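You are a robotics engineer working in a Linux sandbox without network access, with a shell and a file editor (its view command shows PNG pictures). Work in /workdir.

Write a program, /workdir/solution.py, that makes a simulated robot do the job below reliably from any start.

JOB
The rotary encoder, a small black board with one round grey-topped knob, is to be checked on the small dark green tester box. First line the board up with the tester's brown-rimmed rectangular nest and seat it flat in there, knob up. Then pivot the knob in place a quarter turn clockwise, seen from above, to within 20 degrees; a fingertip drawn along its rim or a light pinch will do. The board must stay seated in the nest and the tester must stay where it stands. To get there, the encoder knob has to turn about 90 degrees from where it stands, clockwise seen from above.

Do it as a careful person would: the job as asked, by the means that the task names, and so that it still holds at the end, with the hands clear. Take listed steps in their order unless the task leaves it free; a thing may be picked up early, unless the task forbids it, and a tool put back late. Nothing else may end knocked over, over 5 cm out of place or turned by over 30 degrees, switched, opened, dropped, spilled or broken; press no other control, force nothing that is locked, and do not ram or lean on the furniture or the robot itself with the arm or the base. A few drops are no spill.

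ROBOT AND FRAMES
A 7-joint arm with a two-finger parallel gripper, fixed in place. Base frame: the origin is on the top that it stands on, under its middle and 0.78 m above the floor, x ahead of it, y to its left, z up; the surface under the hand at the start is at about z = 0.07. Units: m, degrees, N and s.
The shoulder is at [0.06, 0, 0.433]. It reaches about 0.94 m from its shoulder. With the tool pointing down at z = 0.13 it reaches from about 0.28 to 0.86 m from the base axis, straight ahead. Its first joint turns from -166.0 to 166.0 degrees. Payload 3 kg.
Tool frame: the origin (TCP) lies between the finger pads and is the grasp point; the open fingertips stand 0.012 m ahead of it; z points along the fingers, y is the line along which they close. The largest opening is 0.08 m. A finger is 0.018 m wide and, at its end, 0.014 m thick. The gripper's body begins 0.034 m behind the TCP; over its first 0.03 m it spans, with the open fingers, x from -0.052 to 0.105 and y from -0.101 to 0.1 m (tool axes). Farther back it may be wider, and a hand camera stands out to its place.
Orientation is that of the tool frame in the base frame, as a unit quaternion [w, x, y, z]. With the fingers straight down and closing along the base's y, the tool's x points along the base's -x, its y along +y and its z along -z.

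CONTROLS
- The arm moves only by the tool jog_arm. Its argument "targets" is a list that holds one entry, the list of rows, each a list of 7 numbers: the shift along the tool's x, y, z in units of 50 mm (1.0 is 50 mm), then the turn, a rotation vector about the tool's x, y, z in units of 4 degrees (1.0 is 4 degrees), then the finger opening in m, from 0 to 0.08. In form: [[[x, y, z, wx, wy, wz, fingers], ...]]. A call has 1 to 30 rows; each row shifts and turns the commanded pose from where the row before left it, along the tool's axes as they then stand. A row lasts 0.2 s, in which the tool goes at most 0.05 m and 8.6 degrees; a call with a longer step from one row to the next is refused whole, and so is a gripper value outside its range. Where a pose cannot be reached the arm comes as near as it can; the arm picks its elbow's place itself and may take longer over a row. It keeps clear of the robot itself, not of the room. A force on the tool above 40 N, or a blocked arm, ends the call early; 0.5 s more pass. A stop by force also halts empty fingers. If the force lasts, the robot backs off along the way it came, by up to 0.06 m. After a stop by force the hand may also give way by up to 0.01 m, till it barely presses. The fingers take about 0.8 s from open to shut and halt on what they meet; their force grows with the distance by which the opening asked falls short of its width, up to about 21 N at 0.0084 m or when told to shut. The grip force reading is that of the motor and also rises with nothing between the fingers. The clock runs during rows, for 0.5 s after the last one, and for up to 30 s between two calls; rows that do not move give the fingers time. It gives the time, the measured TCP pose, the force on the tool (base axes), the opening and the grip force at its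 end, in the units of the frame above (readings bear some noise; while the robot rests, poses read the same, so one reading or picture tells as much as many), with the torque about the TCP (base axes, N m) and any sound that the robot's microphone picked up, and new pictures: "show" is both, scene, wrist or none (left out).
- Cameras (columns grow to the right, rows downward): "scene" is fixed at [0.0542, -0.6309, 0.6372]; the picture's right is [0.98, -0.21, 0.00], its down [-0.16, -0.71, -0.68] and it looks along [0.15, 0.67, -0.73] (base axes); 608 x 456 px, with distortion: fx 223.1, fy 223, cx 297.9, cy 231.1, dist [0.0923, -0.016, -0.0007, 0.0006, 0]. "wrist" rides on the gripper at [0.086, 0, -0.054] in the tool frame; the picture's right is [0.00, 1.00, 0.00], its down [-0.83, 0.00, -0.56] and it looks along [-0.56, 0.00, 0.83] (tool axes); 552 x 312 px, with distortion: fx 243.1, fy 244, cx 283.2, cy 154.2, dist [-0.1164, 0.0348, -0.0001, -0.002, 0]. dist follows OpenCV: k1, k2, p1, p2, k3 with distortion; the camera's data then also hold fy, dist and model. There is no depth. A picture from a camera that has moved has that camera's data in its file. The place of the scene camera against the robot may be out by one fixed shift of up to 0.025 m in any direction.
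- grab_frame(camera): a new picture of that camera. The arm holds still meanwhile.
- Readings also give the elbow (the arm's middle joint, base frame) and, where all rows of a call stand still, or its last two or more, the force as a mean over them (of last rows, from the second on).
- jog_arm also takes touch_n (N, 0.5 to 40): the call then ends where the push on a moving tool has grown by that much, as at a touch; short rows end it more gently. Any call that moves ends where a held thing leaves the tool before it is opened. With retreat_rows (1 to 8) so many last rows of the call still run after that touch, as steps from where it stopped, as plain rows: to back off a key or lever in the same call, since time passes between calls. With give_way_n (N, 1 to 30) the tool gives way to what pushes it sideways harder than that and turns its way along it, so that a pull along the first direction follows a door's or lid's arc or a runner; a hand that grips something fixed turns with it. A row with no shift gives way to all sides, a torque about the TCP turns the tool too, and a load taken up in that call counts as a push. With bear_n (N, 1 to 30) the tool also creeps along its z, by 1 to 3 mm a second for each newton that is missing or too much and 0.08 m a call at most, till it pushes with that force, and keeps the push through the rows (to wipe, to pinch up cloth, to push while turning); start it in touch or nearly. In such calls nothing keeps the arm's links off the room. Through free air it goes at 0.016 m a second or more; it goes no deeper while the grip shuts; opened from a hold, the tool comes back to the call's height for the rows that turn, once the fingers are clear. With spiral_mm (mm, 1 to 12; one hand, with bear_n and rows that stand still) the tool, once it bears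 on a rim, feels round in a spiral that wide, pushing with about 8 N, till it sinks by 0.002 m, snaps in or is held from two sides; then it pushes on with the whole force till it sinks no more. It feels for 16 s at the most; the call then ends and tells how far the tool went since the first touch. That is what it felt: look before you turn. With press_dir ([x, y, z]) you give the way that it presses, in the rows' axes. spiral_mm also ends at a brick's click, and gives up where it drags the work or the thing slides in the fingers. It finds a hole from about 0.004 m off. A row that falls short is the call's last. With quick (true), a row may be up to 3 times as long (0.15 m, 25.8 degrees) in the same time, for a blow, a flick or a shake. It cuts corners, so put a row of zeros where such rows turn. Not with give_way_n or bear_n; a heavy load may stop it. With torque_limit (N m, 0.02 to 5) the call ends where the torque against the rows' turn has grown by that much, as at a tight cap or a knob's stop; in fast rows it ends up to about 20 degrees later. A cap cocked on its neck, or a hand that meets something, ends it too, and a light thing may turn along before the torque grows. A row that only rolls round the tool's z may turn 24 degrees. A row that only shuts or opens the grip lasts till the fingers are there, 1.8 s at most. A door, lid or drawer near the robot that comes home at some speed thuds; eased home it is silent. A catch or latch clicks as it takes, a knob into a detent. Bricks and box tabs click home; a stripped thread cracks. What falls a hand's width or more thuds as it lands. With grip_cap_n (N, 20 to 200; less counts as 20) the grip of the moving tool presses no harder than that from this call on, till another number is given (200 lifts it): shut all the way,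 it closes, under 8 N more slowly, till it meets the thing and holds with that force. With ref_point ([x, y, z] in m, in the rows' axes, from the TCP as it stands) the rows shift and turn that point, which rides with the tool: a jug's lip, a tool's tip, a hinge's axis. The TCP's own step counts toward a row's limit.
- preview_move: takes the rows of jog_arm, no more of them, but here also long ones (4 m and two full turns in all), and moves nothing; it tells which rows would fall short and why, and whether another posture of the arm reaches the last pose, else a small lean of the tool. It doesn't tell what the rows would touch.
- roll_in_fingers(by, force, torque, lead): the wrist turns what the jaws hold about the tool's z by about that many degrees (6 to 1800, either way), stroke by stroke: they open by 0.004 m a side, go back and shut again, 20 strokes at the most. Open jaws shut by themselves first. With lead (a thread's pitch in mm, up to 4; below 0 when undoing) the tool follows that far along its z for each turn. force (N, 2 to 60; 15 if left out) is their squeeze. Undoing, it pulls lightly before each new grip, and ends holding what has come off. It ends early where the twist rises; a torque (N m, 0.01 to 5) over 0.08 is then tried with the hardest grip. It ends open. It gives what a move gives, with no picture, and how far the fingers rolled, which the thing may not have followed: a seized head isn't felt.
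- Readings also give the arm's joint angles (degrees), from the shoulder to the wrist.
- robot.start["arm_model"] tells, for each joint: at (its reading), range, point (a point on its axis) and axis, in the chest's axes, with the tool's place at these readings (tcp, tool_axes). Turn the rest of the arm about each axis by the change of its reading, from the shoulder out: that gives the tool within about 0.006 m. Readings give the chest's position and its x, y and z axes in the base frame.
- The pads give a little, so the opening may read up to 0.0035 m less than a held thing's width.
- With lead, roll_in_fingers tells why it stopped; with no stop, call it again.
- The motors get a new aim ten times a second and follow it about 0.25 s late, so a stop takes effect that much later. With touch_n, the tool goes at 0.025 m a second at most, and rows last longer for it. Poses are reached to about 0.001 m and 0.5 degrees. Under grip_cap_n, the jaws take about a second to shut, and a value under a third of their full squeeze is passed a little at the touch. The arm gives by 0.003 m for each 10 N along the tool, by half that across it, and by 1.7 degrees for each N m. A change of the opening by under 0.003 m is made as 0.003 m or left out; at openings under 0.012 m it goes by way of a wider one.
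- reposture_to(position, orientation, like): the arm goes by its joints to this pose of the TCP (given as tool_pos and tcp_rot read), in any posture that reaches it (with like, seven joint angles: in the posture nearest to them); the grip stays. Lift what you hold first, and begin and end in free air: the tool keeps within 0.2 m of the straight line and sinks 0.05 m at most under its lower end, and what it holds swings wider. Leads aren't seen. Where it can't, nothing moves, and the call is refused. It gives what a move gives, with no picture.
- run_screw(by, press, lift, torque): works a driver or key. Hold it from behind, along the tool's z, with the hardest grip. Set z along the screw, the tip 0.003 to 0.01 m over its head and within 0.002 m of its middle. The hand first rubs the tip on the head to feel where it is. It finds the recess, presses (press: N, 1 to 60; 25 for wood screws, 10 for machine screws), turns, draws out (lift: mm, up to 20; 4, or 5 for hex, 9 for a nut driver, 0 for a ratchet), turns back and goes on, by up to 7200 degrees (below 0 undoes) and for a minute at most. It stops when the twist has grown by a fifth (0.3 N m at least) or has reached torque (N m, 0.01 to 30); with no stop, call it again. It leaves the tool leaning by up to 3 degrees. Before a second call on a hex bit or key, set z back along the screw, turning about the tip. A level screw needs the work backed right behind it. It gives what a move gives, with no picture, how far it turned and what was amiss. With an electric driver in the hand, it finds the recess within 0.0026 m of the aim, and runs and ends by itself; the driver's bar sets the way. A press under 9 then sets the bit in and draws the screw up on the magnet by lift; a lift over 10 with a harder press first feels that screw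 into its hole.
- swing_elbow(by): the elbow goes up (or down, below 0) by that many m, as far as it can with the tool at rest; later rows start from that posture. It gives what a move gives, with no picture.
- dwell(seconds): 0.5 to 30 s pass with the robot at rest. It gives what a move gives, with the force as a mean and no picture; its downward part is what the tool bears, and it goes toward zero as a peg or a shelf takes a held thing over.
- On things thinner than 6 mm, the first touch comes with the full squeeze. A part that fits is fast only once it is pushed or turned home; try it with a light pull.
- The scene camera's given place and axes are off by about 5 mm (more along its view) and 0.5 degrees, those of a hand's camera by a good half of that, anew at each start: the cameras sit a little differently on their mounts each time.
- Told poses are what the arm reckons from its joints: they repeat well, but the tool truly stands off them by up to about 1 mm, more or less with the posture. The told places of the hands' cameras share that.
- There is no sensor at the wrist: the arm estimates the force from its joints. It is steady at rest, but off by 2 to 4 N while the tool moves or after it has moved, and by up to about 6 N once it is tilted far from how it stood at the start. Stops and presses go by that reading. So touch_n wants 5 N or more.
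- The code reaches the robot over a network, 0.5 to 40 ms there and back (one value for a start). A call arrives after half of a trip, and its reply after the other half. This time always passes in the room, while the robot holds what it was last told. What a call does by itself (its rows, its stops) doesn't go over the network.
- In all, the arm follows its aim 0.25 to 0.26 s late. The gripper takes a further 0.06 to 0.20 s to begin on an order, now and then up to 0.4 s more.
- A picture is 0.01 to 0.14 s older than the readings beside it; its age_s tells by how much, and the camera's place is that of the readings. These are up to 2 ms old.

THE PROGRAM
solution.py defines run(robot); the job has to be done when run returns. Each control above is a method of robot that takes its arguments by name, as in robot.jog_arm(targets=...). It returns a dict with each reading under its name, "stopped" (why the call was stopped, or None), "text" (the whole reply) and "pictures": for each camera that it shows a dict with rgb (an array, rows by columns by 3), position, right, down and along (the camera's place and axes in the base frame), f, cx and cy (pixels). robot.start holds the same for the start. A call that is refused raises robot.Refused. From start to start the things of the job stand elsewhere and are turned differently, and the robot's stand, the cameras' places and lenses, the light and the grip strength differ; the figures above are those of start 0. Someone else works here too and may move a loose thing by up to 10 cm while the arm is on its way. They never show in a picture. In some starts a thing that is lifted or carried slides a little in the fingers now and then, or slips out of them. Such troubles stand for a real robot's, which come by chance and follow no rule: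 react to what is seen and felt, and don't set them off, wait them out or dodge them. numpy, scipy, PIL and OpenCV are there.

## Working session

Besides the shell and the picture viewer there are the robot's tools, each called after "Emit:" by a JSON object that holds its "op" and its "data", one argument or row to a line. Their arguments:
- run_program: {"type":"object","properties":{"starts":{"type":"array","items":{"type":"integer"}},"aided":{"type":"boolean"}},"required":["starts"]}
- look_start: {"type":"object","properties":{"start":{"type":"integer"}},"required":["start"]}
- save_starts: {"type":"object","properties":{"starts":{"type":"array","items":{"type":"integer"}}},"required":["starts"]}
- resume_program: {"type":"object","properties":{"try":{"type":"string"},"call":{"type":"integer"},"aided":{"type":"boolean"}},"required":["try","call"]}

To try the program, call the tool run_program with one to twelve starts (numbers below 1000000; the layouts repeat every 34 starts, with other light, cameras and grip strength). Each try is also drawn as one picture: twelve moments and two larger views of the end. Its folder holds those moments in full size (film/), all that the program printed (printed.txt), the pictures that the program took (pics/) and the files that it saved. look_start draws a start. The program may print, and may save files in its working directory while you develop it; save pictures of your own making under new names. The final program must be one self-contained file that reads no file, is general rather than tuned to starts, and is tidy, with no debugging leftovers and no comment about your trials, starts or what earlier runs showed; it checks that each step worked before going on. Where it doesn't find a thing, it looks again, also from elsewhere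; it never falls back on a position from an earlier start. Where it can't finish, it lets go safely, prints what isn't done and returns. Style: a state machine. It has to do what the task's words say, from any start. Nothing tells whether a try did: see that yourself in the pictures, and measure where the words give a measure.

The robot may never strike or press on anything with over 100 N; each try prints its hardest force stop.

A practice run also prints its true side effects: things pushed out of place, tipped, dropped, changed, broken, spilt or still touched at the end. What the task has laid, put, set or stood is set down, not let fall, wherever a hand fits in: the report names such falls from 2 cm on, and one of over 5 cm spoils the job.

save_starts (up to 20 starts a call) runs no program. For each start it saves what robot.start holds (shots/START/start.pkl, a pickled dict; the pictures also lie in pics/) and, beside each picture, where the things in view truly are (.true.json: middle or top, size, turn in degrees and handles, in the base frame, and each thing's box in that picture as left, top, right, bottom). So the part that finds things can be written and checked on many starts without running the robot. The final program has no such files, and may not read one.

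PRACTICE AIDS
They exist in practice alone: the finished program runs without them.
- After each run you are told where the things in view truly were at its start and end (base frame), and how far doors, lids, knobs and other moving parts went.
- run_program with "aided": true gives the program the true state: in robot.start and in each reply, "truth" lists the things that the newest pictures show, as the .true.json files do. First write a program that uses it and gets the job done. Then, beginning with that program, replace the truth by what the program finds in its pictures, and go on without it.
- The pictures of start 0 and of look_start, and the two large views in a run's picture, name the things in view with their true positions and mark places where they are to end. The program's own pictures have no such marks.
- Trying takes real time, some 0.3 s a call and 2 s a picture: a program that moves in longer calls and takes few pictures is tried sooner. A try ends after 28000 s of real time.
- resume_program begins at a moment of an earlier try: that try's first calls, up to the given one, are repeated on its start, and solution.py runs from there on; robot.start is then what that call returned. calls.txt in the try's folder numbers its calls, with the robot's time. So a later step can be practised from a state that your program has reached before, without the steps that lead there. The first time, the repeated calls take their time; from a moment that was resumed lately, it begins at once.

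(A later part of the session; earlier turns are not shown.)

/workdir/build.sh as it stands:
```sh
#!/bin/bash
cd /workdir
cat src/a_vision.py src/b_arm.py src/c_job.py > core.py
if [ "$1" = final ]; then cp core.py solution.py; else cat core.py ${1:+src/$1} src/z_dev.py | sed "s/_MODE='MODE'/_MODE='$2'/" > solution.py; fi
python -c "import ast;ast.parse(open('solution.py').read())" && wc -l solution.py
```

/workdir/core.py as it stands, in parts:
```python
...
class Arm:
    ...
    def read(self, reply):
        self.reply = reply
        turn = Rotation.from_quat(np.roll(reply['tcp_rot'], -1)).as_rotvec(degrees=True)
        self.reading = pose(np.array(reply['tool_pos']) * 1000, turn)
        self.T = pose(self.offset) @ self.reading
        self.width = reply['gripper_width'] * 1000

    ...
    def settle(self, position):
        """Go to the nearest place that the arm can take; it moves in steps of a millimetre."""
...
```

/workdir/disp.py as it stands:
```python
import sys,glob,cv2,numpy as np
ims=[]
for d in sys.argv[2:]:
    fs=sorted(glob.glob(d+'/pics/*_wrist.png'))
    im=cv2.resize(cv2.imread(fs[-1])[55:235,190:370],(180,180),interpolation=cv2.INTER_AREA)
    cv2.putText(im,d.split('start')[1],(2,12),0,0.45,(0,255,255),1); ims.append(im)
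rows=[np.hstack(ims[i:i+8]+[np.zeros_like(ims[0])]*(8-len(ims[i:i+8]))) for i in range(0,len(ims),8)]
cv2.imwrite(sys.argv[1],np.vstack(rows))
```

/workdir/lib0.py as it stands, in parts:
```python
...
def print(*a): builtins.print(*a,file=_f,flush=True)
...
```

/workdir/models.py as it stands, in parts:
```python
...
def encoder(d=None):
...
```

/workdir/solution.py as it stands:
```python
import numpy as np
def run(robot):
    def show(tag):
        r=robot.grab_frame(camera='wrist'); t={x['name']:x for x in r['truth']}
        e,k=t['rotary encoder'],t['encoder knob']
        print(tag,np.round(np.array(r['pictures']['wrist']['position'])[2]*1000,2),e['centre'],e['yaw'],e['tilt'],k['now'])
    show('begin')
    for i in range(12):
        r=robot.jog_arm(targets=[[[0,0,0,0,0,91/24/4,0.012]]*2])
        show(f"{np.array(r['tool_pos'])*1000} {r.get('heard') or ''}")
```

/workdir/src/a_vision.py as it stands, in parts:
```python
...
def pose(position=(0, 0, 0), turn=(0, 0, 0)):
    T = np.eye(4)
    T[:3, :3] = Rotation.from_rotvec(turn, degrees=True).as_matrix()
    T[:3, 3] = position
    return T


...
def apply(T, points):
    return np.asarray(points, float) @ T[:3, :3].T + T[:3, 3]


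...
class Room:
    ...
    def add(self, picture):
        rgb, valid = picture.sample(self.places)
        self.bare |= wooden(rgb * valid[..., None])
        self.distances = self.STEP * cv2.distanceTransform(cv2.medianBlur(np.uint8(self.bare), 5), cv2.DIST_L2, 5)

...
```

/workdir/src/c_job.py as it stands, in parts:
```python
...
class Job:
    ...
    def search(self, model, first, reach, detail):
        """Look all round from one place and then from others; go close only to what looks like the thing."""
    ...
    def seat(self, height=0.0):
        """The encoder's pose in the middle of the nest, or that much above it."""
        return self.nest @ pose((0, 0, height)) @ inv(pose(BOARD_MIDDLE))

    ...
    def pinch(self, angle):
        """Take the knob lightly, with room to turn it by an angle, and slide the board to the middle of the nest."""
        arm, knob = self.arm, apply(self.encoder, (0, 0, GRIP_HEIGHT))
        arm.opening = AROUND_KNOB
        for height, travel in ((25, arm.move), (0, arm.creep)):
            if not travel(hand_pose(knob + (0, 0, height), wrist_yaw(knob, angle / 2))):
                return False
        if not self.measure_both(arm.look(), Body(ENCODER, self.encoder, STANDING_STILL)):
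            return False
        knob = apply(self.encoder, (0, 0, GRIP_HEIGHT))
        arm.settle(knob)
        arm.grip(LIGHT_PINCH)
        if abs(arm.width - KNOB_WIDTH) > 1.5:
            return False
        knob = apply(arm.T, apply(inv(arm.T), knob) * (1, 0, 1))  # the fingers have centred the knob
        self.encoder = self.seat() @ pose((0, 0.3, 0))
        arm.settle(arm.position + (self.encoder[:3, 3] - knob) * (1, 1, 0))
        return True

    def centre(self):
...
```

Emit:
{"op": "resume_program", "data": {
  "try": "028_start20",
  "call": 63,
  "aided": true
}}

```text
start 20: the program ran to its end; ended at 98 s after 25 calls; force stops 0; side effects: encoder knob is still touched; picture: runs/029_start20/film.png
truly, at the start (base frame, m): rotary encoder middle [0.201, -0.455, 0.077], turned -113.0 degrees; encoder nest top [0.327, -0.547, 0.09], turned -45.0 degrees; encoder knob middle [0.198, -0.454, 0.093], turned to 0.0 degrees (shut 0.0, open 360.0)
truly, at the end (base frame, m): rotary encoder middle [0.327, -0.547, 0.097], turned -49.0 degrees; encoder nest top [0.327, -0.547, 0.09], turned -45.0 degrees; encoder knob middle [0.325, -0.549, 0.113], turned to 86.4 degrees (shut 0.0, open 360.0); encoder tester middle [0.342, -0.563, 0.083], turned -45.0 degrees; encoder tester switch middle [0.355, -0.59, 0.094], turned to 12.0 degrees (shut -12.0, open 12.0); probe lead middle [0.543, -0.483, 0.077]; probe lead middle [0.612, -0.456, 0.08]; hot plate switch middle [0.456, -0.256, 0.097], turned to -12.0 degrees (shut -12.0, open 12.0); parts scale middle [0.233, -0.241, 0.08], turned -45.0 degrees; meter dial middle [0.629, -0.36, 0.11], turned to -60.0 degrees (shut -60.0, open 60.0); multimeter middle [0.634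, -0.356, 0.093], turned -45.0 degrees; reflow hot plate middle [0.54, -0.231, 0.104], turned -45.0 degrees
truly, parts that move: encoder knob turns from 0 (shut) to 360 (open) degrees: 0 at the start, 0 to 86.4 on the way, 86.4 at the end; encoder tester switch turns from -12 (shut) to 12 (open) degrees: 12 at the start, 12 to 12 on the way, 12 at the end; hot plate switch turns from -12 (shut) to 12 (open) degrees: -12 at the start, -12 to -12 on the way, -12 at the end; meter dial turns from -60 (shut) to 60 (open) degrees: -60 at the start, -60 to -60 on the way, -60 at the end
begin 172.4 [0.327, -0.547, 0.098] -44.0 0 -0.0
[ 325.1 -549.3  118.3]  172.1 [0.328, -0.547, 0.097] -48.0 0 3.8
[ 325.  -549.2  118.3]  171.9 [0.328, -0.547, 0.097] -48.0 0 11.2
[ 325.2 -549.   118.5]  171.7 [0.328, -0.546, 0.097] -49.0 0 18.3
[ 325.9 -549.5  118.5]  171.7 [0.328, -0.547, 0.097] -46.0 0 28.4
[ 325.6 -549.6  118.5]  171.8 [0.328, -0.547, 0.098] -46.0 0 35.6
[ 324.9 -549.8  118.3]  171.8 [0.327, -0.547, 0.097] -48.0 0 42.0
[ 325.3 -549.3  118.2]  172.0 [0.328, -0.547, 0.097] -48.0 0 49.2
[ 324.7 -549.9  118.1]  171.8 [0.327, -0.547, 0.097] -49.0 0 56.4
[ 325.2 -549.4  118.2]  171.9 [0.328, -0.547, 0.097] -48.0 0 64.4
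[ 325.2 -549.4  118.2]  171.8 [0.328, -0.547, 0.097] -48.0 0 71.8
[ 325.1 -549.4  118.3]  172.0 [0.328, -0.547, 0.097] -48.0 0 79.1
[ 324.8 -549.5  118.3]  171.9 [0.327, -0.547, 0.097] -49.0 0 86.4
```

```bash
cd /workdir && python - <<'EOF'
import glob,cv2,numpy as np
fs=sorted(glob.glob('runs/029_start20/pics/*wrist.png'))[-13:]
ims=[cv2.imread(f)[130:312,190:400] for f in fs]
ims+= [0*ims[0]]*(14-len(ims))
cv2.imwrite('t.png',np.vstack([np.hstack(ims[:7]),np.hstack(ims[7:])]))
EOF
```

```text
(no output)
```

View /workdir/t.png

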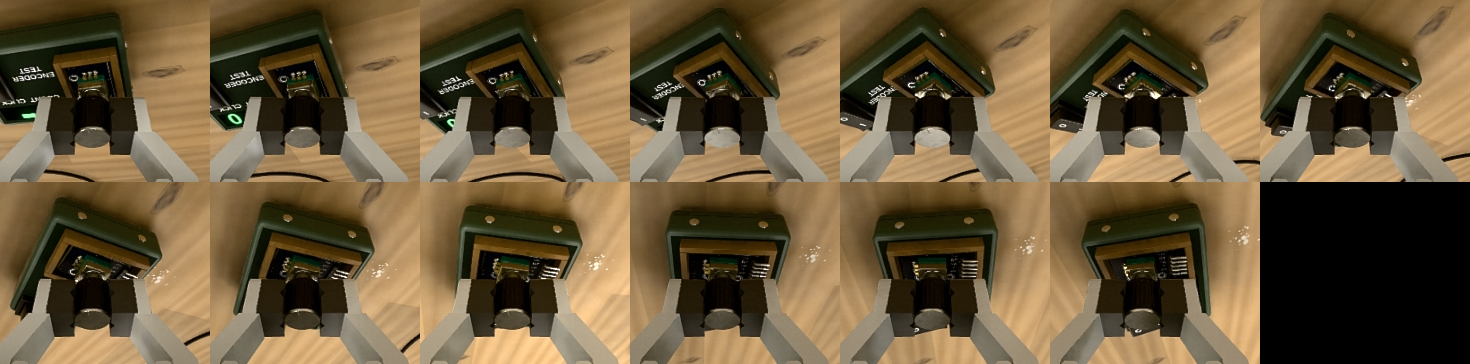

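```bash
cd /workdir && python - <<'EOF'
s=open('src/c_job.py').read()
old='''        self.encoder = self.seat() @ pose((0, 0.3, 0))
        arm.settle(arm.position + (self.encoder[:3, 3] - knob) * (1, 1, 0))
        return True
'''
new='''        way = (apply(self.seat(), (0, 0.2, 0)) - knob) * (1, 1, 0)
        if norm(way) > 0.9:
            arm.settle(arm.position + way)
            self.encoder = self.seat()
        return True
'''
assert old in s
s=s.replace(old,new)
open('src/c_job.py','w').write(s)
EOF
./build.sh final && rm -rf old/src_v8 && cp -r src old/src_v8 && awk 'length>120' solution.py | wc -l && python - <<'EOF'
import ast,re
src=open('/workdir/solution.py').read(); t=ast.parse(src)
names=set()
for n in ast.walk(t):
    if isinstance(n,(ast.FunctionDef,ast.ClassDef)): names.add(n.name)
for n in t.body:
    if isinstance(n,ast.Assign):
        for x in ast.walk(n.targets[0]):
            if isinstance(x,ast.Name): names.add(x.id)
print('unused',[n for n in names if len(re.findall(r'\b'+n+r'\b',src))<2])
print([l.strip() for l in src.splitlines() if re.search(r'open\(|pickle|truth|print\(',l)])
EOF
```

```text
1406 solution.py
0
unused []
["print('Not done: %s; %s.' % (undone, self.trouble))", "print('The board is seated and the knob is turned by %.0f degrees clockwise.' % self.turned)"]
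```

Emit:
{"op": "run_program", "data": {
  "starts": [170,173,176,179,182,185,188,191,194,197,200,203]
}}

```text
start 170: the program ran to its end; ended at 88 s after 62 calls; force stops 0; side effects: none; picture: runs/030_start170/film.png
truly, at the start (base frame, m): rotary encoder middle [0.166, -0.462, 0.077], turned -14.0 degrees; encoder nest top [0.349, -0.462, 0.09], turned -45.0 degrees; encoder knob middle [0.165, -0.465, 0.093], turned to 0.0 degrees (shut 0.0, open 360.0); positioning module middle [0.576, -0.011, 0.36], turned -44.0 degrees; relay module middle [0.669, -0.096, 0.365], turned -48.0 degrees; display module middle [0.616, -0.045, 0.293], turned -42.0 degrees; positioning drawer middle [0.614, -0.008, 0.37], slid to 0.0 (shut 0.0, open 0.115); display module middle [0.578, -0.007, 0.293], turned -46.0 degrees; spares drawer middle [0.704, -0.098, 0.435], slid to 0.0 (shut 0.0, open 0.115); relays drawer middle [0.704, -0.098, 0.37], slid to 0.0 (shut 0.0, open 0.115); displays drawer middle [0.614, -0.008, 0.304], slid to 0.0 (shut 0.0, open 0.115); hot plate switch middle [0.456, -0.256, 0.097], turned to -12.0 degrees (shut -12.0, open 12.0); controller board middle [0.527, 0.053, 0.297], turned -52.0 degrees; sensors drawer middle [0.704, -0.098, 0.304], slid to 0.0 (shut 0.0, open 0.115); chargers drawer middle [0.524, 0.082, 0.37], slid to 0.0 (shut 0.0, open 0.115); reflow hot plate middle [0.54, -0.231, 0.104], turned -45.0 degrees
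truly, at the end (base frame, m): rotary encoder middle [0.348, -0.461, 0.097], turned -45.0 degrees; encoder nest top [0.348, -0.462, 0.09], turned -45.0 degrees; encoder knob middle [0.346, -0.463, 0.113], turned to 91.7 degrees (shut 0.0, open 360.0); encoder tester switch middle [0.376, -0.504, 0.094], turned to 12.0 degrees (shut -12.0, open 12.0); encoder tester middle [0.364, -0.477, 0.083], turned -45.0 degrees; probe lead middle [0.543, -0.484, 0.077]; hot plate switch middle [0.456, -0.256, 0.097], turned to -12.0 degrees (shut -12.0, open 12.0); probe lead middle [0.611, -0.456, 0.08]; meter dial middle [0.629, -0.361, 0.11], turned to -60.0 degrees (shut -60.0, open 60.0); tare button middle [0.245, -0.204, 0.089], slid to -0.0 (shut 0.0, open 0.002); reflow hot plate middle [0.54, -0.231, 0.104], turned -45.0 degrees; multimeter middle [0.634, -0.356, 0.093], turned -45.0 degrees; parts scale middle [0.255, -0.156, 0.08], turned -45.0 degrees; test probe middle [0.707, -0.544, 0.077], turned -45.0 degrees; test probe middle [0.742, -0.509, 0.077], turned -45.0 degrees; power resistor middle [0.758, -0.458, 0.077], turned -45.0 degrees
truly, parts that move: encoder knob turns from 0 (shut) to 360 (open) degrees: 0 at the start, -1.4 to 91.7 on the way, 91.7 at the end; positioning drawer slides from 0 (shut) to 115 (open) mm: 0 at the start, 0 to 0 on the way, 0 at the end; spares drawer slides from 0 (shut) to 115 (open) mm: 0 at the start, 0 to 0 on the way, 0 at the end; relays drawer slides from 0 (shut) to 115 (open) mm: 0 at the start, 0 to 0 on the way, 0 at the end; displays drawer slides from 0 (shut) to 115 (open) mm: 0 at the start, 0 to 0 on the way, 0 at the end; hot plate switch turns from -12 (shut) to 12 (open) degrees: -12 at the start, -12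 to -12 on the way, -12 at the end; sensors drawer slides from 0 (shut) to 115 (open) mm: 0 at the start, 0 to 0 on the way, 0 at the end; chargers drawer slides from 0 (shut) to 115 (open) mm: 0 at the start, 0 to 0 on the way, 0 at the end
The board is seated and the knob is turned by 89 degrees clockwise.

start 173: the program ran to its end; ended at 120 s after 91 calls; force stops 0; side effects: none; picture: runs/030_start173/film.png
truly, at the start (base frame, m): rotary encoder middle [0.407, -0.174, 0.077], turned -137.0 degrees; encoder nest top [0.635, 0.02, 0.09], turned 0.0 degrees; encoder knob middle [0.405, -0.172, 0.093], turned to 0.0 degrees (shut 0.0, open 360.0); encoder tester middle [0.657, 0.02, 0.083], turned 0.0 degrees; encoder tester switch middle [0.685, 0.009, 0.094], turned to 12.0 degrees (shut -12.0, open 12.0); parts scale middle [0.352, 0.17, 0.08], turned 0.0 degrees; hot plate switch middle [0.603, 0.241, 0.097], turned to -12.0 degrees (shut -12.0, open 12.0)
truly, at the end (base frame, m): rotary encoder middle [0.635, 0.021, 0.097], turned 1.0 degrees; encoder nest top [0.635, 0.02, 0.09], turned 0.0 degrees; encoder knob middle [0.635, 0.017, 0.113], turned to 90.8 degrees (shut 0.0, open 360.0); encoder tester switch middle [0.685, 0.009, 0.094], turned to 12.0 degrees (shut -12.0, open 12.0); encoder tester middle [0.657, 0.02, 0.083], turned 0.0 degrees; hot plate switch middle [0.603, 0.241, 0.097], turned to -12.0 degrees (shut -12.0, open 12.0); probe lead middle [0.826, 0.142, 0.077]; probe lead middle [0.855, 0.21, 0.08]; reflow hot plate middle [0.645, 0.318, 0.104], turned 0.0 degrees; meter dial middle [0.8, 0.29, 0.11], turned to -60.0 degrees (shut -60.0, open 60.0); multimeter middle [0.8, 0.296, 0.093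], turned 0.0 degrees; parts scale middle [0.352, 0.17, 0.08], turned 0.0 degrees; test probe middle [0.985, 0.215, 0.077], turned 0.0 degrees; test probe middle [0.985, 0.265, 0.077], turned 0.0 degrees
truly, parts that move: encoder knob turns from 0 (shut) to 360 (open) degrees: 0 at the start, 0 to 90.8 on the way, 90.8 at the end; encoder tester switch turns from -12 (shut) to 12 (open) degrees: 12 at the start, 12 to 12 on the way, 12 at the end; hot plate switch turns from -12 (shut) to 12 (open) degrees: -12 at the start, -12 to -12 on the way, -12 at the end; tare button slides from 0 (shut) to 2 (open) mm: -0 at the start, -0 to -0 on the way, -0 at the end; meter dial turns from -60 (shut) to 60 (open) degrees: -60 at the start, -60 to -60 on the way, -60 at the end; grey fan switch turns from -12 (shut) to 12 (open) degrees: -12 at the start, -12 to -12 on the way, -12 at the end
The board is seated and the knob is turned by 95 degrees clockwise.

start 176: the program ran to its end; ended at 78 s after 55 calls; force stops 0; side effects: none; picture: runs/030_start176/film.png
truly, at the start (base frame, m): rotary encoder middle [0.223, -0.536, 0.077], turned 5.0 degrees; encoder nest top [0.34, -0.605, 0.09], turned -45.0 degrees; encoder knob middle [0.223, -0.539, 0.093], turned to 0.0 degrees (shut 0.0, open 360.0); tare button middle [0.236, -0.348, 0.089], slid to -0.0 (shut 0.0, open 0.002); parts scale middle [0.245, -0.299, 0.08], turned -45.0 degrees; hot plate switch middle [0.456, -0.326, 0.097], turned to -12.0 degrees (shut -12.0, open 12.0); encoder tester middle [0.355, -0.621, 0.083], turned -45.0 degrees; encoder tester switch middle [0.368, -0.648, 0.094], turned to 12.0 degrees (shut -12.0, open 12.0); reflow hot plate middle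 [0.54, -0.302, 0.104], turned -45.0 degrees; probe lead middle [0.543, -0.554, 0.077]; meter dial middle [0.629, -0.431, 0.11], turned to -60.0 degrees (shut -60.0, open 60.0)
truly, at the end (base frame, m): rotary encoder middle [0.339, -0.605, 0.097], turned -45.0 degrees; encoder nest top [0.34, -0.605, 0.09], turned -45.0 degrees; encoder knob middle [0.337, -0.607, 0.113], turned to 92.3 degrees (shut 0.0, open 360.0); encoder tester switch middle [0.368, -0.648, 0.094], turned to 12.0 degrees (shut -12.0, open 12.0); encoder tester middle [0.355, -0.621, 0.083], turned -45.0 degrees; probe lead middle [0.543, -0.554, 0.077]; probe lead middle [0.612, -0.527, 0.08]; tare button middle [0.236, -0.348, 0.089], slid to -0.0 (shut 0.0, open 0.002); hot plate switch middle [0.456, -0.326, 0.097], turned to -12.0 degrees (shut -12.0, open 12.0); meter dial middle [0.629, -0.431, 0.11], turned to -60.0 degrees (shut -60.0, open 60.0); parts scale middle [0.245, -0.299, 0.08], turned -45.0 degrees; multimeter middle [0.634, -0.427, 0.093], turned -45.0 degrees; test probe middle [0.707, -0.615, 0.077], turned -45.0 degrees; reflow hot plate middle [0.54, -0.302, 0.104], turned -45.0 degrees; test probe middle [0.743, -0.58, 0.077], turned -45.0 degrees
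truly, parts that move: encoder knob turns from 0 (shut) to 360 (open) degrees: 0 at the start, 0 to 92.3 on the way, 92.3 at the end; tare button slides from 0 (shut) to 2 (open) mm: -0 at the start, -0 to -0 on the way, -0 at the end; hot plate switch turns from -12 (shut) to 12 (open) degrees: -12 at the start, -12 to -12 on the way, -12 at the end; encoder tester switch turns from -12 (shut) to 12 (open) degrees: 12 at the start, 12 to 12 on the way, 12 at the end; meter dial turns from -60 (shut) to 60 (open) degrees: -60 at the start, -60 to -60 on the way, -60 at the end
The board is seated and the knob is turned by 91 degrees clockwise.

start 179: the program ran to its end; ended at 92 s after 52 calls; force stops 0; side effects: none; picture: runs/030_start179/film.png
truly, at the start (base frame, m): rotary encoder middle [0.223, -0.611, 0.077], turned 27.0 degrees; encoder nest top [0.354, -0.538, 0.09], turned -45.0 degrees; encoder knob middle [0.224, -0.614, 0.093], turned to 0.0 degrees (shut 0.0, open 360.0); tare button middle [0.251, -0.281, 0.089], slid to -0.0 (shut 0.0, open 0.002); encoder tester middle [0.37, -0.554, 0.083], turned -45.0 degrees; encoder tester switch middle [0.382, -0.581, 0.094], turned to 12.0 degrees (shut -12.0, open 12.0); hot plate switch middle [0.456, -0.326, 0.097], turned to -12.0 degrees (shut -12.0, open 12.0); parts scale middle [0.26, -0.232, 0.08], turned -45.0 degrees; reflow hot plate middle [0.54, -0.302, 0.104], turned -45.0 degrees
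truly, at the end (base frame, m): rotary encoder middle [0.355, -0.538, 0.097], turned -46.0 degrees; encoder nest top [0.354, -0.538, 0.09], turned -45.0 degrees; encoder knob middle [0.352, -0.54, 0.113], turned to 88.9 degrees (shut 0.0, open 360.0); encoder tester switch middle [0.382, -0.581, 0.094], turned to 12.0 degrees (shut -12.0, open 12.0); encoder tester middle [0.37, -0.554, 0.083], turned -45.0 degrees; probe lead middle [0.543, -0.554, 0.077]; hot plate switch middle [0.456, -0.326, 0.097], turned to -12.0 degrees (shut -12.0, open 12.0); probe lead middle [0.612, -0.527, 0.08]; meter dial middle [0.629, -0.431, 0.11], turned to -60.0 degrees (shut -60.0, open 60.0); tare button middle [0.251, -0.281, 0.089], slid to -0.0 (shut 0.0, open 0.002); multimeter middle [0.634, -0.427, 0.093], turned -45.0 degrees; reflow hot plate middle [0.54, -0.302, 0.104], turned -45.0 degrees; parts scale middle [0.26, -0.232, 0.08], turned -45.0 degrees; test probe middle [0.707, -0.615, 0.077], turned -45.0 degrees; test probe middle [0.743, -0.58, 0.077], turned -45.0 degrees; power resistor middle [0.758, -0.529, 0.077], turned -45.0 degrees
truly, parts that move: encoder knob turns from 0 (shut) to 360 (open) degrees: 0 at the start, 0 to 88.9 on the way, 88.9 at the end; tare button slides from 0 (shut) to 2 (open) mm: -0 at the start, -0 to -0 on the way, -0 at the end; encoder tester switch turns from -12 (shut) to 12 (open) degrees: 12 at the start, 12 to 12 on the way, 12 at the end; hot plate switch turns from -12 (shut) to 12 (open) degrees: -12 at the start, -12 to -12 on the way, -12 at the end; meter dial turns from -60 (shut) to 60 (open) degrees: -60 at the start, -60 to -60 on the way, -60 at the end; grey fan switch turns from -12 (shut) to 12 (open) degrees: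 -12 at the start, -12 to -12 on the way, -12 at the end
The board is seated and the knob is turned by 88 degrees clockwise.

start 182: the program ran to its end; ended at 112 s after 72 calls; force stops 0; side effects: none; picture: runs/030_start182/film.png
truly, at the start (base frame, m): rotary encoder middle [0.025, -0.456, 0.077], turned -119.0 degrees; encoder nest top [0.32, -0.503, 0.09], turned -45.0 degrees; encoder knob middle [0.022, -0.455, 0.093], turned to 0.0 degrees (shut 0.0, open 360.0)
truly, at the end (base frame, m): rotary encoder middle [0.32, -0.503, 0.097], turned -45.0 degrees; encoder nest top [0.32, -0.503, 0.09], turned -45.0 degrees; encoder knob middle [0.317, -0.505, 0.113], turned to 90.9 degrees (shut 0.0, open 360.0); encoder tester switch middle [0.348, -0.546, 0.094], turned to 12.0 degrees (shut -12.0, open 12.0); encoder tester middle [0.335, -0.519, 0.083], turned -45.0 degrees; hot plate switch middle [0.456, -0.326, 0.097], turned to -12.0 degrees (shut -12.0, open 12.0); probe lead middle [0.543, -0.554, 0.077]; probe lead middle [0.612, -0.527, 0.08]; tare button middle [0.216, -0.246, 0.089], slid to -0.0 (shut 0.0, open 0.002); reflow hot plate middle [0.54, -0.302, 0.104], turned -45.0 degrees; meter dial middle [0.629, -0.431, 0.11], turned to -60.0 degrees (shut -60.0, open 60.0); multimeter middle [0.634, -0.427, 0.093], turned -45.0 degrees; parts scale middle [0.226, -0.197, 0.08], turned -45.0 degrees; test probe middle [0.707, -0.615, 0.077], turned -45.0 degrees; test probe middle [0.743, -0.58, 0.077], turned -45.0 degrees; grey fan switch middle [0.579, -0.181, 0.088], turned to -12.0 degrees (shut -12.0, open 12.0)
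truly, parts that move: encoder knob turns from 0 (shut) to 360 (open) degrees: 0 at the start, -0.2 to 90.9 on the way, 90.9 at the end; encoder tester switch turns from -12 (shut) to 12 (open) degrees: 12 at the start, 12 to 12 on the way, 12 at the end; tare button slides from 0 (shut) to 2 (open) mm: -0 at the start, -0 to -0 on the way, -0 at the end; hot plate switch turns from -12 (shut) to 12 (open) degrees: -12 at the start, -12 to -12 on the way, -12 at the end; meter dial turns from -60 (shut) to 60 (open) degrees: -60 at the start, -60 to -60 on the way, -60 at the end; grey fan switch turns from -12 (shut) to 12 (open) degrees: -12 at the start, -12 to -12 on the way, -12 at the end
The board is seated and the knob is turned by 91 degrees clockwise.

start 185: the program ran to its end; ended at 93 s after 63 calls; force stops 0; side effects: none; picture: runs/030_start185/film.png
truly, at the start (base frame, m): rotary encoder middle [0.156, -0.5, 0.077], turned 18.0 degrees; encoder nest top [0.325, -0.508, 0.09], turned -45.0 degrees; encoder knob middle [0.156, -0.503, 0.093], turned to 0.0 degrees (shut 0.0, open 360.0)
truly, at the end (base frame, m): rotary encoder middle [0.326, -0.508, 0.097], turned -46.0 degrees; encoder nest top [0.325, -0.508, 0.09], turned -45.0 degrees; encoder knob middle [0.323, -0.51, 0.113], turned to 90.1 degrees (shut 0.0, open 360.0); encoder tester switch middle [0.353, -0.551, 0.094], turned to 12.0 degrees (shut -12.0, open 12.0); encoder tester middle [0.34, -0.524, 0.083], turned -45.0 degrees; hot plate switch middle [0.456, -0.326, 0.097], turned to -12.0 degrees (shut -12.0, open 12.0); probe lead middle [0.543, -0.554, 0.077]; probe lead middle [0.612, -0.527, 0.08]; reflow hot plate middle [0.54,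 -0.302, 0.104], turned -45.0 degrees; meter dial middle [0.629, -0.431, 0.11], turned to -60.0 degrees (shut -60.0, open 60.0); multimeter middle [0.634, -0.427, 0.093], turned -45.0 degrees; test probe middle [0.707, -0.615, 0.077], turned -45.0 degrees; test probe middle [0.743, -0.58, 0.077], turned -45.0 degrees
truly, parts that move: encoder knob turns from 0 (shut) to 360 (open) degrees: 0 at the start, 0 to 90.1 on the way, 90.1 at the end; encoder tester switch turns from -12 (shut) to 12 (open) degrees: 12 at the start, 12 to 12 on the way, 12 at the end; hot plate switch turns from -12 (shut) to 12 (open) degrees: -12 at the start, -12 to -12 on the way, -12 at the end; meter dial turns from -60 (shut) to 60 (open) degrees: -60 at the start, -60 to -60 on the way, -60 at the end; grey fan switch turns from -12 (shut) to 12 (open) degrees: -12 at the start, -12 to -12 on the way, -12 at the end; tare button slides from 0 (shut) to 2 (open) mm: -0 at the start, -0 to -0 on the way, -0 at the end
The board is seated and the knob is turned by 90 degrees clockwise.

start 188: the program ran to its end; ended at 100 s after 70 calls; force stops 0; side effects: none; picture: runs/030_start188/film.png
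truly, at the start (base frame, m): rotary encoder middle [0.046, -0.475, 0.077], turned -132.0 degrees; encoder nest top [0.315, -0.499, 0.09], turned -45.0 degrees; encoder knob middle [0.044, -0.472, 0.093], turned to 0.0 degrees (shut 0.0, open 360.0); tare button middle [0.212, -0.242, 0.089], slid to -0.0 (shut 0.0, open 0.002)
truly, at the end (base frame, m): rotary encoder middle [0.315, -0.499, 0.097], turned -44.0 degrees; encoder nest top [0.315, -0.499, 0.09], turned -45.0 degrees; encoder knob middle [0.313, -0.501, 0.113], turned to 92.8 degrees (shut 0.0, open 360.0); encoder tester switch middle [0.343, -0.542, 0.094], turned to 12.0 degrees (shut -12.0, open 12.0); encoder tester middle [0.331, -0.515, 0.083], turned -45.0 degrees; hot plate switch middle [0.456, -0.326, 0.097], turned to -12.0 degrees (shut -12.0, open 12.0); probe lead middle [0.543, -0.554, 0.077]; probe lead middle [0.611, -0.527, 0.08]; reflow hot plate middle [0.54, -0.302, 0.104], turned -45.0 degrees; meter dial middle [0.629, -0.431, 0.11], turned to -60.0 degrees (shut -60.0, open 60.0); multimeter middle [0.634, -0.427, 0.093], turned -45.0 degrees; test probe middle [0.707, -0.615, 0.077], turned -45.0 degrees; grey fan switch middle [0.579, -0.181, 0.088], turned to -12.0 degrees (shut -12.0, open 12.0)
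truly, parts that move: encoder knob turns from 0 (shut) to 360 (open) degrees: 0 at the start, 0 to 92.9 on the way, 92.8 at the end; tare button slides from 0 (shut) to 2 (open) mm: -0 at the start, -0 to -0 on the way, -0 at the end; encoder tester switch turns from -12 (shut) to 12 (open) degrees: 12 at the start, 12 to 12 on the way, 12 at the end; hot plate switch turns from -12 (shut) to 12 (open) degrees: -12 at the start, -12 to -12 on the way, -12 at the end; meter dial turns from -60 (shut) to 60 (open) degrees: -60 at the start, -60 to -60 on the way, -60 at the end; grey fan switch turns from -12 (shut) to 12 (open) degrees: -12 at the start, -12 to -12 on the way, -12 at the end
The board is seated and the knob is turned by 92 degrees clockwise.

start 191: the program ran to its end; ended at 97 s after 61 calls; force stops 0; side effects: none; picture: runs/030_start191/film.png
truly, at the start (base frame, m): rotary encoder middle [0.249, -0.71, 0.077], turned 138.0 degrees; encoder nest top [0.33, -0.514, 0.09], turned -45.0 degrees; encoder knob middle [0.251, -0.708, 0.093], turned to 0.0 degrees (shut 0.0, open 360.0)
truly, at the end (base frame, m): rotary encoder middle [0.33, -0.514, 0.097], turned -46.0 degrees; encoder nest top [0.33, -0.514, 0.09], turned -45.0 degrees; encoder knob middle [0.328, -0.516, 0.113], turned to 87.8 degrees (shut 0.0, open 360.0); encoder tester switch middle [0.358, -0.557, 0.094], turned to 12.0 degrees (shut -12.0, open 12.0); encoder tester middle [0.346, -0.529, 0.083], turned -45.0 degrees; probe lead middle [0.543, -0.554, 0.077]; hot plate switch middle [0.456, -0.326, 0.097], turned to -12.0 degrees (shut -12.0, open 12.0); probe lead middle [0.612, -0.527, 0.08]; meter dial middle [0.629, -0.431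, 0.11], turned to -60.0 degrees (shut -60.0, open 60.0); reflow hot plate middle [0.54, -0.302, 0.104], turned -45.0 degrees; multimeter middle [0.634, -0.427, 0.093], turned -45.0 degrees; parts scale middle [0.236, -0.208, 0.08], turned -45.0 degrees; test probe middle [0.707, -0.615, 0.077], turned -45.0 degrees; test probe middle [0.743, -0.58, 0.077], turned -45.0 degrees
truly, parts that move: encoder knob turns from 0 (shut) to 360 (open) degrees: 0 at the start, 0 to 87.8 on the way, 87.8 at the end; encoder tester switch turns from -12 (shut) to 12 (open) degrees: 12 at the start, 12 to 12 on the way, 12 at the end; hot plate switch turns from -12 (shut) to 12 (open) degrees: -12 at the start, -12 to -12 on the way, -12 at the end; tare button slides from 0 (shut) to 2 (open) mm: -0 at the start, -0 to -0 on the way, -0 at the end; meter dial turns from -60 (shut) to 60 (open) degrees: -60 at the start, -60 to -60 on the way, -60 at the end; grey fan switch turns from -12 (shut) to 12 (open) degrees: -12 at the start, -12 to -12 on the way, -12 at the end
The board is seated and the knob is turned by 89 degrees clockwise.

start 194: the program ran to its end; ended at 89 s after 53 calls; force stops 0; side effects: none; picture: runs/030_start194/film.png
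truly, at the start (base frame, m): rotary encoder middle [0.205, -0.502, 0.077], turned 42.0 degrees; encoder nest top [0.325, -0.508, 0.09], turned -45.0 degrees; encoder knob middle [0.207, -0.504, 0.093], turned to 0.0 degrees (shut 0.0, open 360.0); tare button middle [0.221, -0.251, 0.089], slid to -0.0 (shut 0.0, open 0.002); parts scale middle [0.231, -0.202, 0.08], turned -45.0 degrees; encoder tester middle [0.34, -0.524, 0.083], turned -45.0 degrees; encoder tester switch middle [0.353, -0.551, 0.094], turned to 12.0 degrees (shut -12.0, open 12.0); hot plate switch middle [0.456, -0.326, 0.097], turned to -12.0 degrees (shut -12.0, open 12.0)
truly, at the end (base frame, m): rotary encoder middle [0.325, -0.508, 0.097], turned -46.0 degrees; encoder nest top [0.325, -0.508, 0.09], turned -45.0 degrees; encoder knob middle [0.323, -0.51, 0.113], turned to 86.2 degrees (shut 0.0, open 360.0); encoder tester switch middle [0.353, -0.551, 0.094], turned to 12.0 degrees (shut -12.0, open 12.0); encoder tester middle [0.34, -0.524, 0.083], turned -45.0 degrees; hot plate switch middle [0.456, -0.326, 0.097], turned to -12.0 degrees (shut -12.0, open 12.0); probe lead middle [0.543, -0.554, 0.077]; probe lead middle [0.612, -0.527, 0.08]; tare button middle [0.221, -0.251, 0.089], slid to -0.0 (shut 0.0, open 0.002); reflow hot plate middle [0.54, -0.302, 0.104], turned -45.0 degrees; meter dial middle [0.629, -0.431, 0.11], turned to -60.0 degrees (shut -60.0, open 60.0); multimeter middle [0.634, -0.427, 0.093], turned -45.0 degrees; parts scale middle [0.231, -0.202, 0.08], turned -45.0 degrees; test probe middle [0.707, -0.615, 0.077], turned -45.0 degrees; test probe middle [0.743, -0.58, 0.077], turned -45.0 degrees
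truly, parts that move: encoder knob turns from 0 (shut) to 360 (open) degrees: 0 at the start, -0.1 to 86.2 on the way, 86.2 at the end; tare button slides from 0 (shut) to 2 (open) mm: -0 at the start, -0 to -0 on the way, -0 at the end; encoder tester switch turns from -12 (shut) to 12 (open) degrees: 12 at the start, 12 to 12 on the way, 12 at the end; hot plate switch turns from -12 (shut) to 12 (open) degrees: -12 at the start, -12 to -12 on the way, -12 at the end; meter dial turns from -60 (shut) to 60 (open) degrees: -60 at the start, -60 to -60 on the way, -60 at the end; grey fan switch turns from -12 (shut) to 12 (open) degrees: -12 at the start, -12 to -12 on the way, -12 at the end
The board is seated and the knob is turned by 86 degrees clockwise.

start 197: the program ran to its end; ended at 111 s after 80 calls; force stops 0; side effects: none; picture: runs/030_start197/film.png
truly, at the start (base frame, m): rotary encoder middle [0.131, -0.523, 0.077], turned 164.0 degrees; encoder nest top [0.368, -0.482, 0.09], turned -45.0 degrees; encoder knob middle [0.132, -0.52, 0.093], turned to 0.0 degrees (shut 0.0, open 360.0); tare button middle [0.265, -0.224, 0.089], slid to -0.0 (shut 0.0, open 0.002); parts scale middle [0.274, -0.175, 0.08], turned -45.0 degrees; encoder tester middle [0.384, -0.497, 0.083], turned -45.0 degrees; encoder tester switch middle [0.396, -0.524, 0.094], turned to 12.0 degrees (shut -12.0, open 12.0); hot plate switch middle [0.491, -0.291, 0.097], turned to -12.0 degrees (shut -12.0, open 12.0)
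truly, at the end (base frame, m): rotary encoder middle [0.369, -0.481, 0.097], turned -45.0 degrees; encoder nest top [0.368, -0.482, 0.09], turned -45.0 degrees; encoder knob middle [0.366, -0.483, 0.113], turned to 88.1 degrees (shut 0.0, open 360.0); encoder tester switch middle [0.396, -0.524, 0.094], turned to 12.0 degrees (shut -12.0, open 12.0); encoder tester middle [0.384, -0.497, 0.083], turned -45.0 degrees; probe lead middle [0.578, -0.519, 0.077]; hot plate switch middle [0.491, -0.291, 0.097], turned to -12.0 degrees (shut -12.0, open 12.0); probe lead middle [0.647, -0.492, 0.08]; meter dial middle [0.665, -0.396, 0.11], turned to -60.0 degrees (shut -60.0, open 60.0); reflow hot plate middle [0.575, -0.266, 0.104], turned -45.0 degrees; multimeter middle [0.669, -0.392, 0.093], turned -45.0 degrees; test probe middle [0.742, -0.58, 0.077], turned -45.0 degrees; test probe middle [0.778, -0.544, 0.077], turned -45.0 degrees
truly, parts that move: encoder knob turns from 0 (shut) to 360 (open) degrees: 0 at the start, 0 to 88.1 on the way, 88.1 at the end; tare button slides from 0 (shut) to 2 (open) mm: -0 at the start, -0 to -0 on the way, -0 at the end; encoder tester switch turns from -12 (shut) to 12 (open) degrees: 12 at the start, 12 to 12 on the way, 12 at the end; hot plate switch turns from -12 (shut) to 12 (open) degrees: -12 at the start, -12 to -12 on the way, -12 at the end; meter dial turns from -60 (shut) to 60 (open) degrees: -60 at the start, -60 to -60 on the way, -60 at the end; grey fan switch turns from -12 (shut) to 12 (open) degrees: -12 at the start, -12 to -12 on the way, -12 at the end
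The board is seated and the knob is turned by 90 degrees clockwise.

start 200: the program ran to its end; ended at 94 s after 53 calls; force stops 0; side effects: none; picture: runs/030_start200/film.png
truly, at the start (base frame, m): rotary encoder middle [0.084, -0.465, 0.077], turned 78.0 degrees; encoder nest top [0.357, -0.541, 0.09], turned -45.0 degrees; encoder knob middle [0.087, -0.466, 0.093], turned to 0.0 degrees (shut 0.0, open 360.0); tare button middle [0.254, -0.283, 0.089], slid to -0.0 (shut 0.0, open 0.002); encoder tester middle [0.373, -0.556, 0.083], turned -45.0 degrees
truly, at the end (base frame, m): rotary encoder middle [0.357, -0.541, 0.097], turned -44.0 degrees; encoder nest top [0.357, -0.541, 0.09], turned -45.0 degrees; encoder knob middle [0.355, -0.544, 0.113], turned to 88.3 degrees (shut 0.0, open 360.0); encoder tester switch middle [0.385, -0.584, 0.094], turned to 12.0 degrees (shut -12.0, open 12.0); encoder tester middle [0.373, -0.556, 0.083], turned -45.0 degrees; probe lead middle [0.579, -0.589, 0.077]; hot plate switch middle [0.491, -0.362, 0.097], turned to -12.0 degrees (shut -12.0, open 12.0); probe lead middle [0.647, -0.562, 0.08]; tare button middle [0.254, -0.283, 0.089], slid to -0.0 (shut 0.0, open 0.002); reflow hot plate middle [0.575, -0.337, 0.104], turned -45.0 degrees; meter dial middle [0.665, -0.466, 0.11], turned to -60.0 degrees (shut -60.0, open 60.0); multimeter middle [0.669, -0.462, 0.093], turned -45.0 degrees; parts scale middle [0.263, -0.235, 0.08], turned -45.0 degrees; test probe middle [0.743, -0.65, 0.077], turned -45.0 degrees; test probe middle [0.778, -0.615, 0.077], turned -45.0 degrees
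truly, parts that move: encoder knob turns from 0 (shut) to 360 (open) degrees: 0 at the start, 0 to 88.3 on the way, 88.3 at the end; tare button slides from 0 (shut) to 2 (open) mm: -0 at the start, -0 to -0 on the way, -0 at the end; encoder tester switch turns from -12 (shut) to 12 (open) degrees: 12 at the start, 12 to 12 on the way, 12 at the end; hot plate switch turns from -12 (shut) to 12 (open) degrees: -12 at the start, -12 to -12 on the way, -12 at the end; meter dial turns from -60 (shut) to 60 (open) degrees: -60 at the start, -60 to -60 on the way, -60 at the end; grey fan switch turns from -12 (shut) to 12 (open) degrees: -12 at the start, -12 to -12 on the way, -12 at the end; top tool cabinet drawer slides from 0 (shut) to 465 (open) mm: 0 at the start, 0 to 0 on the way, 0 at the end
The board is seated and the knob is turned by 89 degrees clockwise.

start 203: the program ran to its end; ended at 84 s after 54 calls; force stops 0; side effects: none; picture: runs/030_start203/film.png
truly, at the start (base frame, m): rotary encoder middle [0.07, -0.408, 0.077], turned -15.0 degrees; encoder nest top [0.339, -0.452, 0.09], turned -45.0 degrees; encoder knob middle [0.069, -0.411, 0.093], turned to 0.0 degrees (shut 0.0, open 360.0)
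truly, at the end (base frame, m): rotary encoder middle [0.339, -0.451, 0.097], turned -46.0 degrees; encoder nest top [0.339, -0.452, 0.09], turned -45.0 degrees; encoder knob middle [0.337, -0.454, 0.113], turned to 88.3 degrees (shut 0.0, open 360.0); encoder tester switch middle [0.367, -0.494, 0.094], turned to 12.0 degrees (shut -12.0, open 12.0); encoder tester middle [0.354, -0.467, 0.083], turned -45.0 degrees; probe lead middle [0.543, -0.483, 0.077]; hot plate switch middle [0.456, -0.256, 0.097], turned to -12.0 degrees (shut -12.0, open 12.0); probe lead middle [0.612, -0.456, 0.08]; meter dial middle [0.629, -0.36, 0.11], turned to -60.0 degrees (shut -60.0, open 60.0); reflow hot plate middle [0.54, -0.231, 0.104], turned -45.0 degrees; multimeter middle [0.634, -0.356, 0.093], turned -45.0 degrees; test probe middle [0.707, -0.544, 0.077], turned -45.0 degrees; test probe middle [0.743, -0.509, 0.077], turned -45.0 degrees; power resistor middle [0.758, -0.458, 0.077], turned -45.0 degrees
truly, parts that move: encoder knob turns from 0 (shut) to 360 (open) degrees: 0 at the start, -6.6 to 88.3 on the way, 88.3 at the end; encoder tester switch turns from -12 (shut) to 12 (open) degrees: 12 at the start, 12 to 12 on the way, 12 at the end; tare button slides from 0 (shut) to 2 (open) mm: -0 at the start, -0 to -0 on the way, -0 at the end; hot plate switch turns from -12 (shut) to 12 (open) degrees: -12 at the start, -12 to -12 on the way, -12 at the end; meter dial turns from -60 (shut) to 60 (open) degrees: -60 at the start, -60 to -60 on the way, -60 at the end; grey fan switch turns from -12 (shut) to 12 (open) degrees: -12 at the start, -12 to -12 on the way, -12 at the end
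The board is seated and the knob is turned by 89 degrees clockwise.
```

```bash
cd /workdir && python disp.py d30.png runs/030_start* && cat sheet.py && for d in runs/030_start*; do echo $d $(ls $d/pics/*wrist.png | wc -l) $(awk '{printf "%s", substr($4,1,1)}' $d/calls.txt); done; cat runs/030_start173/printed.txt; ls runs/030_start173
```

```text
import sys,glob,json,cv2,numpy as np
rows=[]
for arg in sys.argv[2:]:
    run,a,b=arg.split(':'); T={int(l.split()[0]):l.split()[1] for l in open(f'runs/{run}/calls.txt')}
    ims=[]
    for f in sorted(glob.glob(f'runs/{run}/pics/*_wrist.png')):
        n=int(f.split('/')[-1][:3])
        if int(a)<=n<=int(b):
            im=cv2.resize(cv2.imread(f)[20:300,130:440],(186,168),interpolation=cv2.INTER_AREA)
            cv2.putText(im,f'{run[9:]} #{n}',(2,12),0,0.42,(0,255,255),1); ims.append(im)
    for i in range(0,len(ims),8):
        r=ims[i:i+8]; rows.append(np.hstack(r+[np.zeros_like(r[0])]*(8-len(r))))
cv2.imwrite(sys.argv[1],np.vstack(rows))
runs/030_start170 21 gjgjgjgjgjgjgjgjgjgjgjgjgjgjjgjgjgjjjgjjgjjjjjjjjgjjgjjjjjjjgj
runs/030_start173 31 gjgjgjgjgjgjgjgjgjgjgjgjjjjgjgjgjgjgjjjjjjgjgjgjgjjgjjgjgjjjjjgjjgjgjjjgjjgjjjgjjgjjjjjjjgj
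runs/030_start176 20 gjgjgjgjgjgjgjgjrgjgjgjgjgjgjjgjgjjgjgjjjgjjgjjjjjjjjgj
runs/030_start179 21 gjgjgjgjgjgjgjgjgjgjgjgjgjgjjgjgjgjgjjjgjgjjgjjjjjgj
runs/030_start182 27 gjgjjgjgjgjgjgjgjgjgjgjrgjgjgjgjgjgjjgjjgjgjgjgjgjjgjjgjjjgjjgjjjjjjjjgj
runs/030_start185 22 gjgjjgjgjgjgjgjgjrgjgjgjgjjjjgjgjgjgjjgjjgjgjgjjjgjjgjjjjjjjjgj
runs/030_start188 22 gjgjgjgjgjgjgjgjrgjgjgjgjgjgjjgjgjjgjgjjjgjjgjjjjjjjjjjjgjjgjjjjjjjjgj
runs/030_start191 22 gjgjjgjgjgjgjgjgjgjgjgjgjjjjgjgjgjgjgjjgjgjgjjjgjjgjjjjjjjjgj
runs/030_start194 20 gjgjgjgjgjgjgjgjgjgjgjgjgjjgjjgjgjgjjjgjgjjgjjjjjjjgj
runs/030_start197 25 gjgjgjgjgjgjgjgjrgjjrgjgjgjgjgjjgjjgjgjgjgjgjgjjjgjjgjjjjjjjjgjjgjjjjjjjjjjjjjgj
runs/030_start200 21 gjgjgjgjgjgjgjgjgjgjgjgjgjgjgjjgjgjgjjjgjgjjgjjjjjjgj
runs/030_start203 20 gjgjjgjgjgjgjgjgjrgjgjgjgjgjjgjjgjgjgjgjjjgjjgjjjjjjgj
The board is seated and the knob is turned by 95 degrees clockwise.
calls.txt
film
film.png
pics
printed.txt
solution.py
```

View /workdir/d30.png

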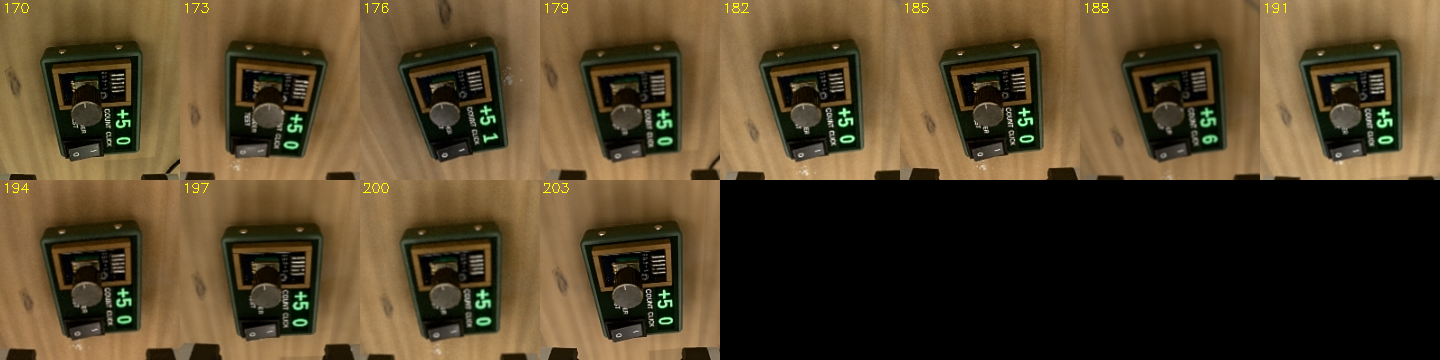

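```bash
cd /workdir && ./build.sh
```

```text
1474 solution.py
```

Emit:
{"op": "run_program", "data": {
  "starts": [176,188],
  "aided": true
}}

```text
start 176: the program ran to its end; ended at 75 s after 54 calls; force stops 0; side effects: none; picture: runs/031_start176/film.png
truly, at the start (base frame, m): rotary encoder middle [0.223, -0.536, 0.077], turned 5.0 degrees; encoder nest top [0.34, -0.605, 0.09], turned -45.0 degrees; encoder knob middle [0.223, -0.539, 0.093], turned to 0.0 degrees (shut 0.0, open 360.0); tare button middle [0.236, -0.348, 0.089], slid to -0.0 (shut 0.0, open 0.002); parts scale middle [0.245, -0.299, 0.08], turned -45.0 degrees; hot plate switch middle [0.456, -0.326, 0.097], turned to -12.0 degrees (shut -12.0, open 12.0); encoder tester middle [0.355, -0.621, 0.083], turned -45.0 degrees; encoder tester switch middle [0.368, -0.648, 0.094], turned to 12.0 degrees (shut -12.0, open 12.0); reflow hot plate middle [0.54, -0.302, 0.104], turned -45.0 degrees; probe lead middle [0.543, -0.554, 0.077]; meter dial middle [0.629, -0.431, 0.11], turned to -60.0 degrees (shut -60.0, open 60.0)
truly, at the end (base frame, m): rotary encoder middle [0.34, -0.605, 0.097], turned -45.0 degrees; encoder nest top [0.34, -0.605, 0.09], turned -45.0 degrees; encoder knob middle [0.338, -0.607, 0.113], turned to 93.0 degrees (shut 0.0, open 360.0); encoder tester switch middle [0.368, -0.648, 0.094], turned to 12.0 degrees (shut -12.0, open 12.0); encoder tester middle [0.355, -0.621, 0.083], turned -45.0 degrees; probe lead middle [0.543, -0.554, 0.077]; probe lead middle [0.612, -0.527, 0.08]; tare button middle [0.236, -0.348, 0.089], slid to -0.0 (shut 0.0, open 0.002); hot plate switch middle [0.456, -0.326, 0.097], turned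 to -12.0 degrees (shut -12.0, open 12.0); meter dial middle [0.629, -0.431, 0.11], turned to -60.0 degrees (shut -60.0, open 60.0); parts scale middle [0.245, -0.299, 0.08], turned -45.0 degrees; multimeter middle [0.634, -0.427, 0.093], turned -45.0 degrees; test probe middle [0.707, -0.615, 0.077], turned -45.0 degrees; reflow hot plate middle [0.54, -0.302, 0.104], turned -45.0 degrees; test probe middle [0.743, -0.58, 0.077], turned -45.0 degrees
truly, parts that move: encoder knob turns from 0 (shut) to 360 (open) degrees: 0 at the start, 0 to 93 on the way, 93 at the end; tare button slides from 0 (shut) to 2 (open) mm: -0 at the start, -0 to -0 on the way, -0 at the end; hot plate switch turns from -12 (shut) to 12 (open) degrees: -12 at the start, -12 to -12 on the way, -12 at the end; encoder tester switch turns from -12 (shut) to 12 (open) degrees: 12 at the start, 12 to 12 on the way, 12 at the end; meter dial turns from -60 (shut) to 60 (open) degrees: -60 at the start, -60 to -60 on the way, -60 at the end
The board is seated and the knob is turned by 91 degrees clockwise.
grasp carry line_up lower inspect turn inspect finish

start 188: the program ran to its end; ended at 92 s after 65 calls; force stops 0; side effects: none; picture: runs/031_start188/film.png
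truly, at the start (base frame, m): rotary encoder middle [0.046, -0.475, 0.077], turned -132.0 degrees; encoder nest top [0.315, -0.499, 0.09], turned -45.0 degrees; encoder knob middle [0.044, -0.472, 0.093], turned to 0.0 degrees (shut 0.0, open 360.0); tare button middle [0.212, -0.242, 0.089], slid to -0.0 (shut 0.0, open 0.002)
truly, at the end (base frame, m): rotary encoder middle [0.315, -0.498, 0.097], turned -44.0 degrees; encoder nest top [0.315, -0.499, 0.09], turned -45.0 degrees; encoder knob middle [0.313, -0.501, 0.113], turned to 94.2 degrees (shut 0.0, open 360.0); encoder tester switch middle [0.343, -0.542, 0.094], turned to 12.0 degrees (shut -12.0, open 12.0); encoder tester middle [0.331, -0.515, 0.083], turned -45.0 degrees; hot plate switch middle [0.456, -0.326, 0.097], turned to -12.0 degrees (shut -12.0, open 12.0); probe lead middle [0.543, -0.554, 0.077]; probe lead middle [0.611, -0.527, 0.08]; reflow hot plate middle [0.54, -0.302, 0.104], turned -45.0 degrees; meter dial middle [0.629, -0.431, 0.11], turned to -60.0 degrees (shut -60.0, open 60.0); multimeter middle [0.634, -0.427, 0.093], turned -45.0 degrees; test probe middle [0.707, -0.615, 0.077], turned -45.0 degrees; grey fan switch middle [0.579, -0.181, 0.088], turned to -12.0 degrees (shut -12.0, open 12.0); test probe middle [0.742, -0.58, 0.077], turned -45.0 degrees
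truly, parts that move: encoder knob turns from 0 (shut) to 360 (open) degrees: 0 at the start, 0 to 94.2 on the way, 94.2 at the end; tare button slides from 0 (shut) to 2 (open) mm: -0 at the start, -0 to -0 on the way, -0 at the end; encoder tester switch turns from -12 (shut) to 12 (open) degrees: 12 at the start, 12 to 12 on the way, 12 at the end; hot plate switch turns from -12 (shut) to 12 (open) degrees: -12 at the start, -12 to -12 on the way, -12 at the end; meter dial turns from -60 (shut) to 60 (open) degrees: -60 at the start, -60 to -60 on the way, -60 at the end; grey fan switch turns from -12 (shut) to 12 (open) degrees: -12 at the start, -12 to -12 on the way, -12 at the end
The board is seated and the knob is turned by 93 degrees clockwise.
grasp carry line_up lower inspect centre inspect turn inspect finish
```

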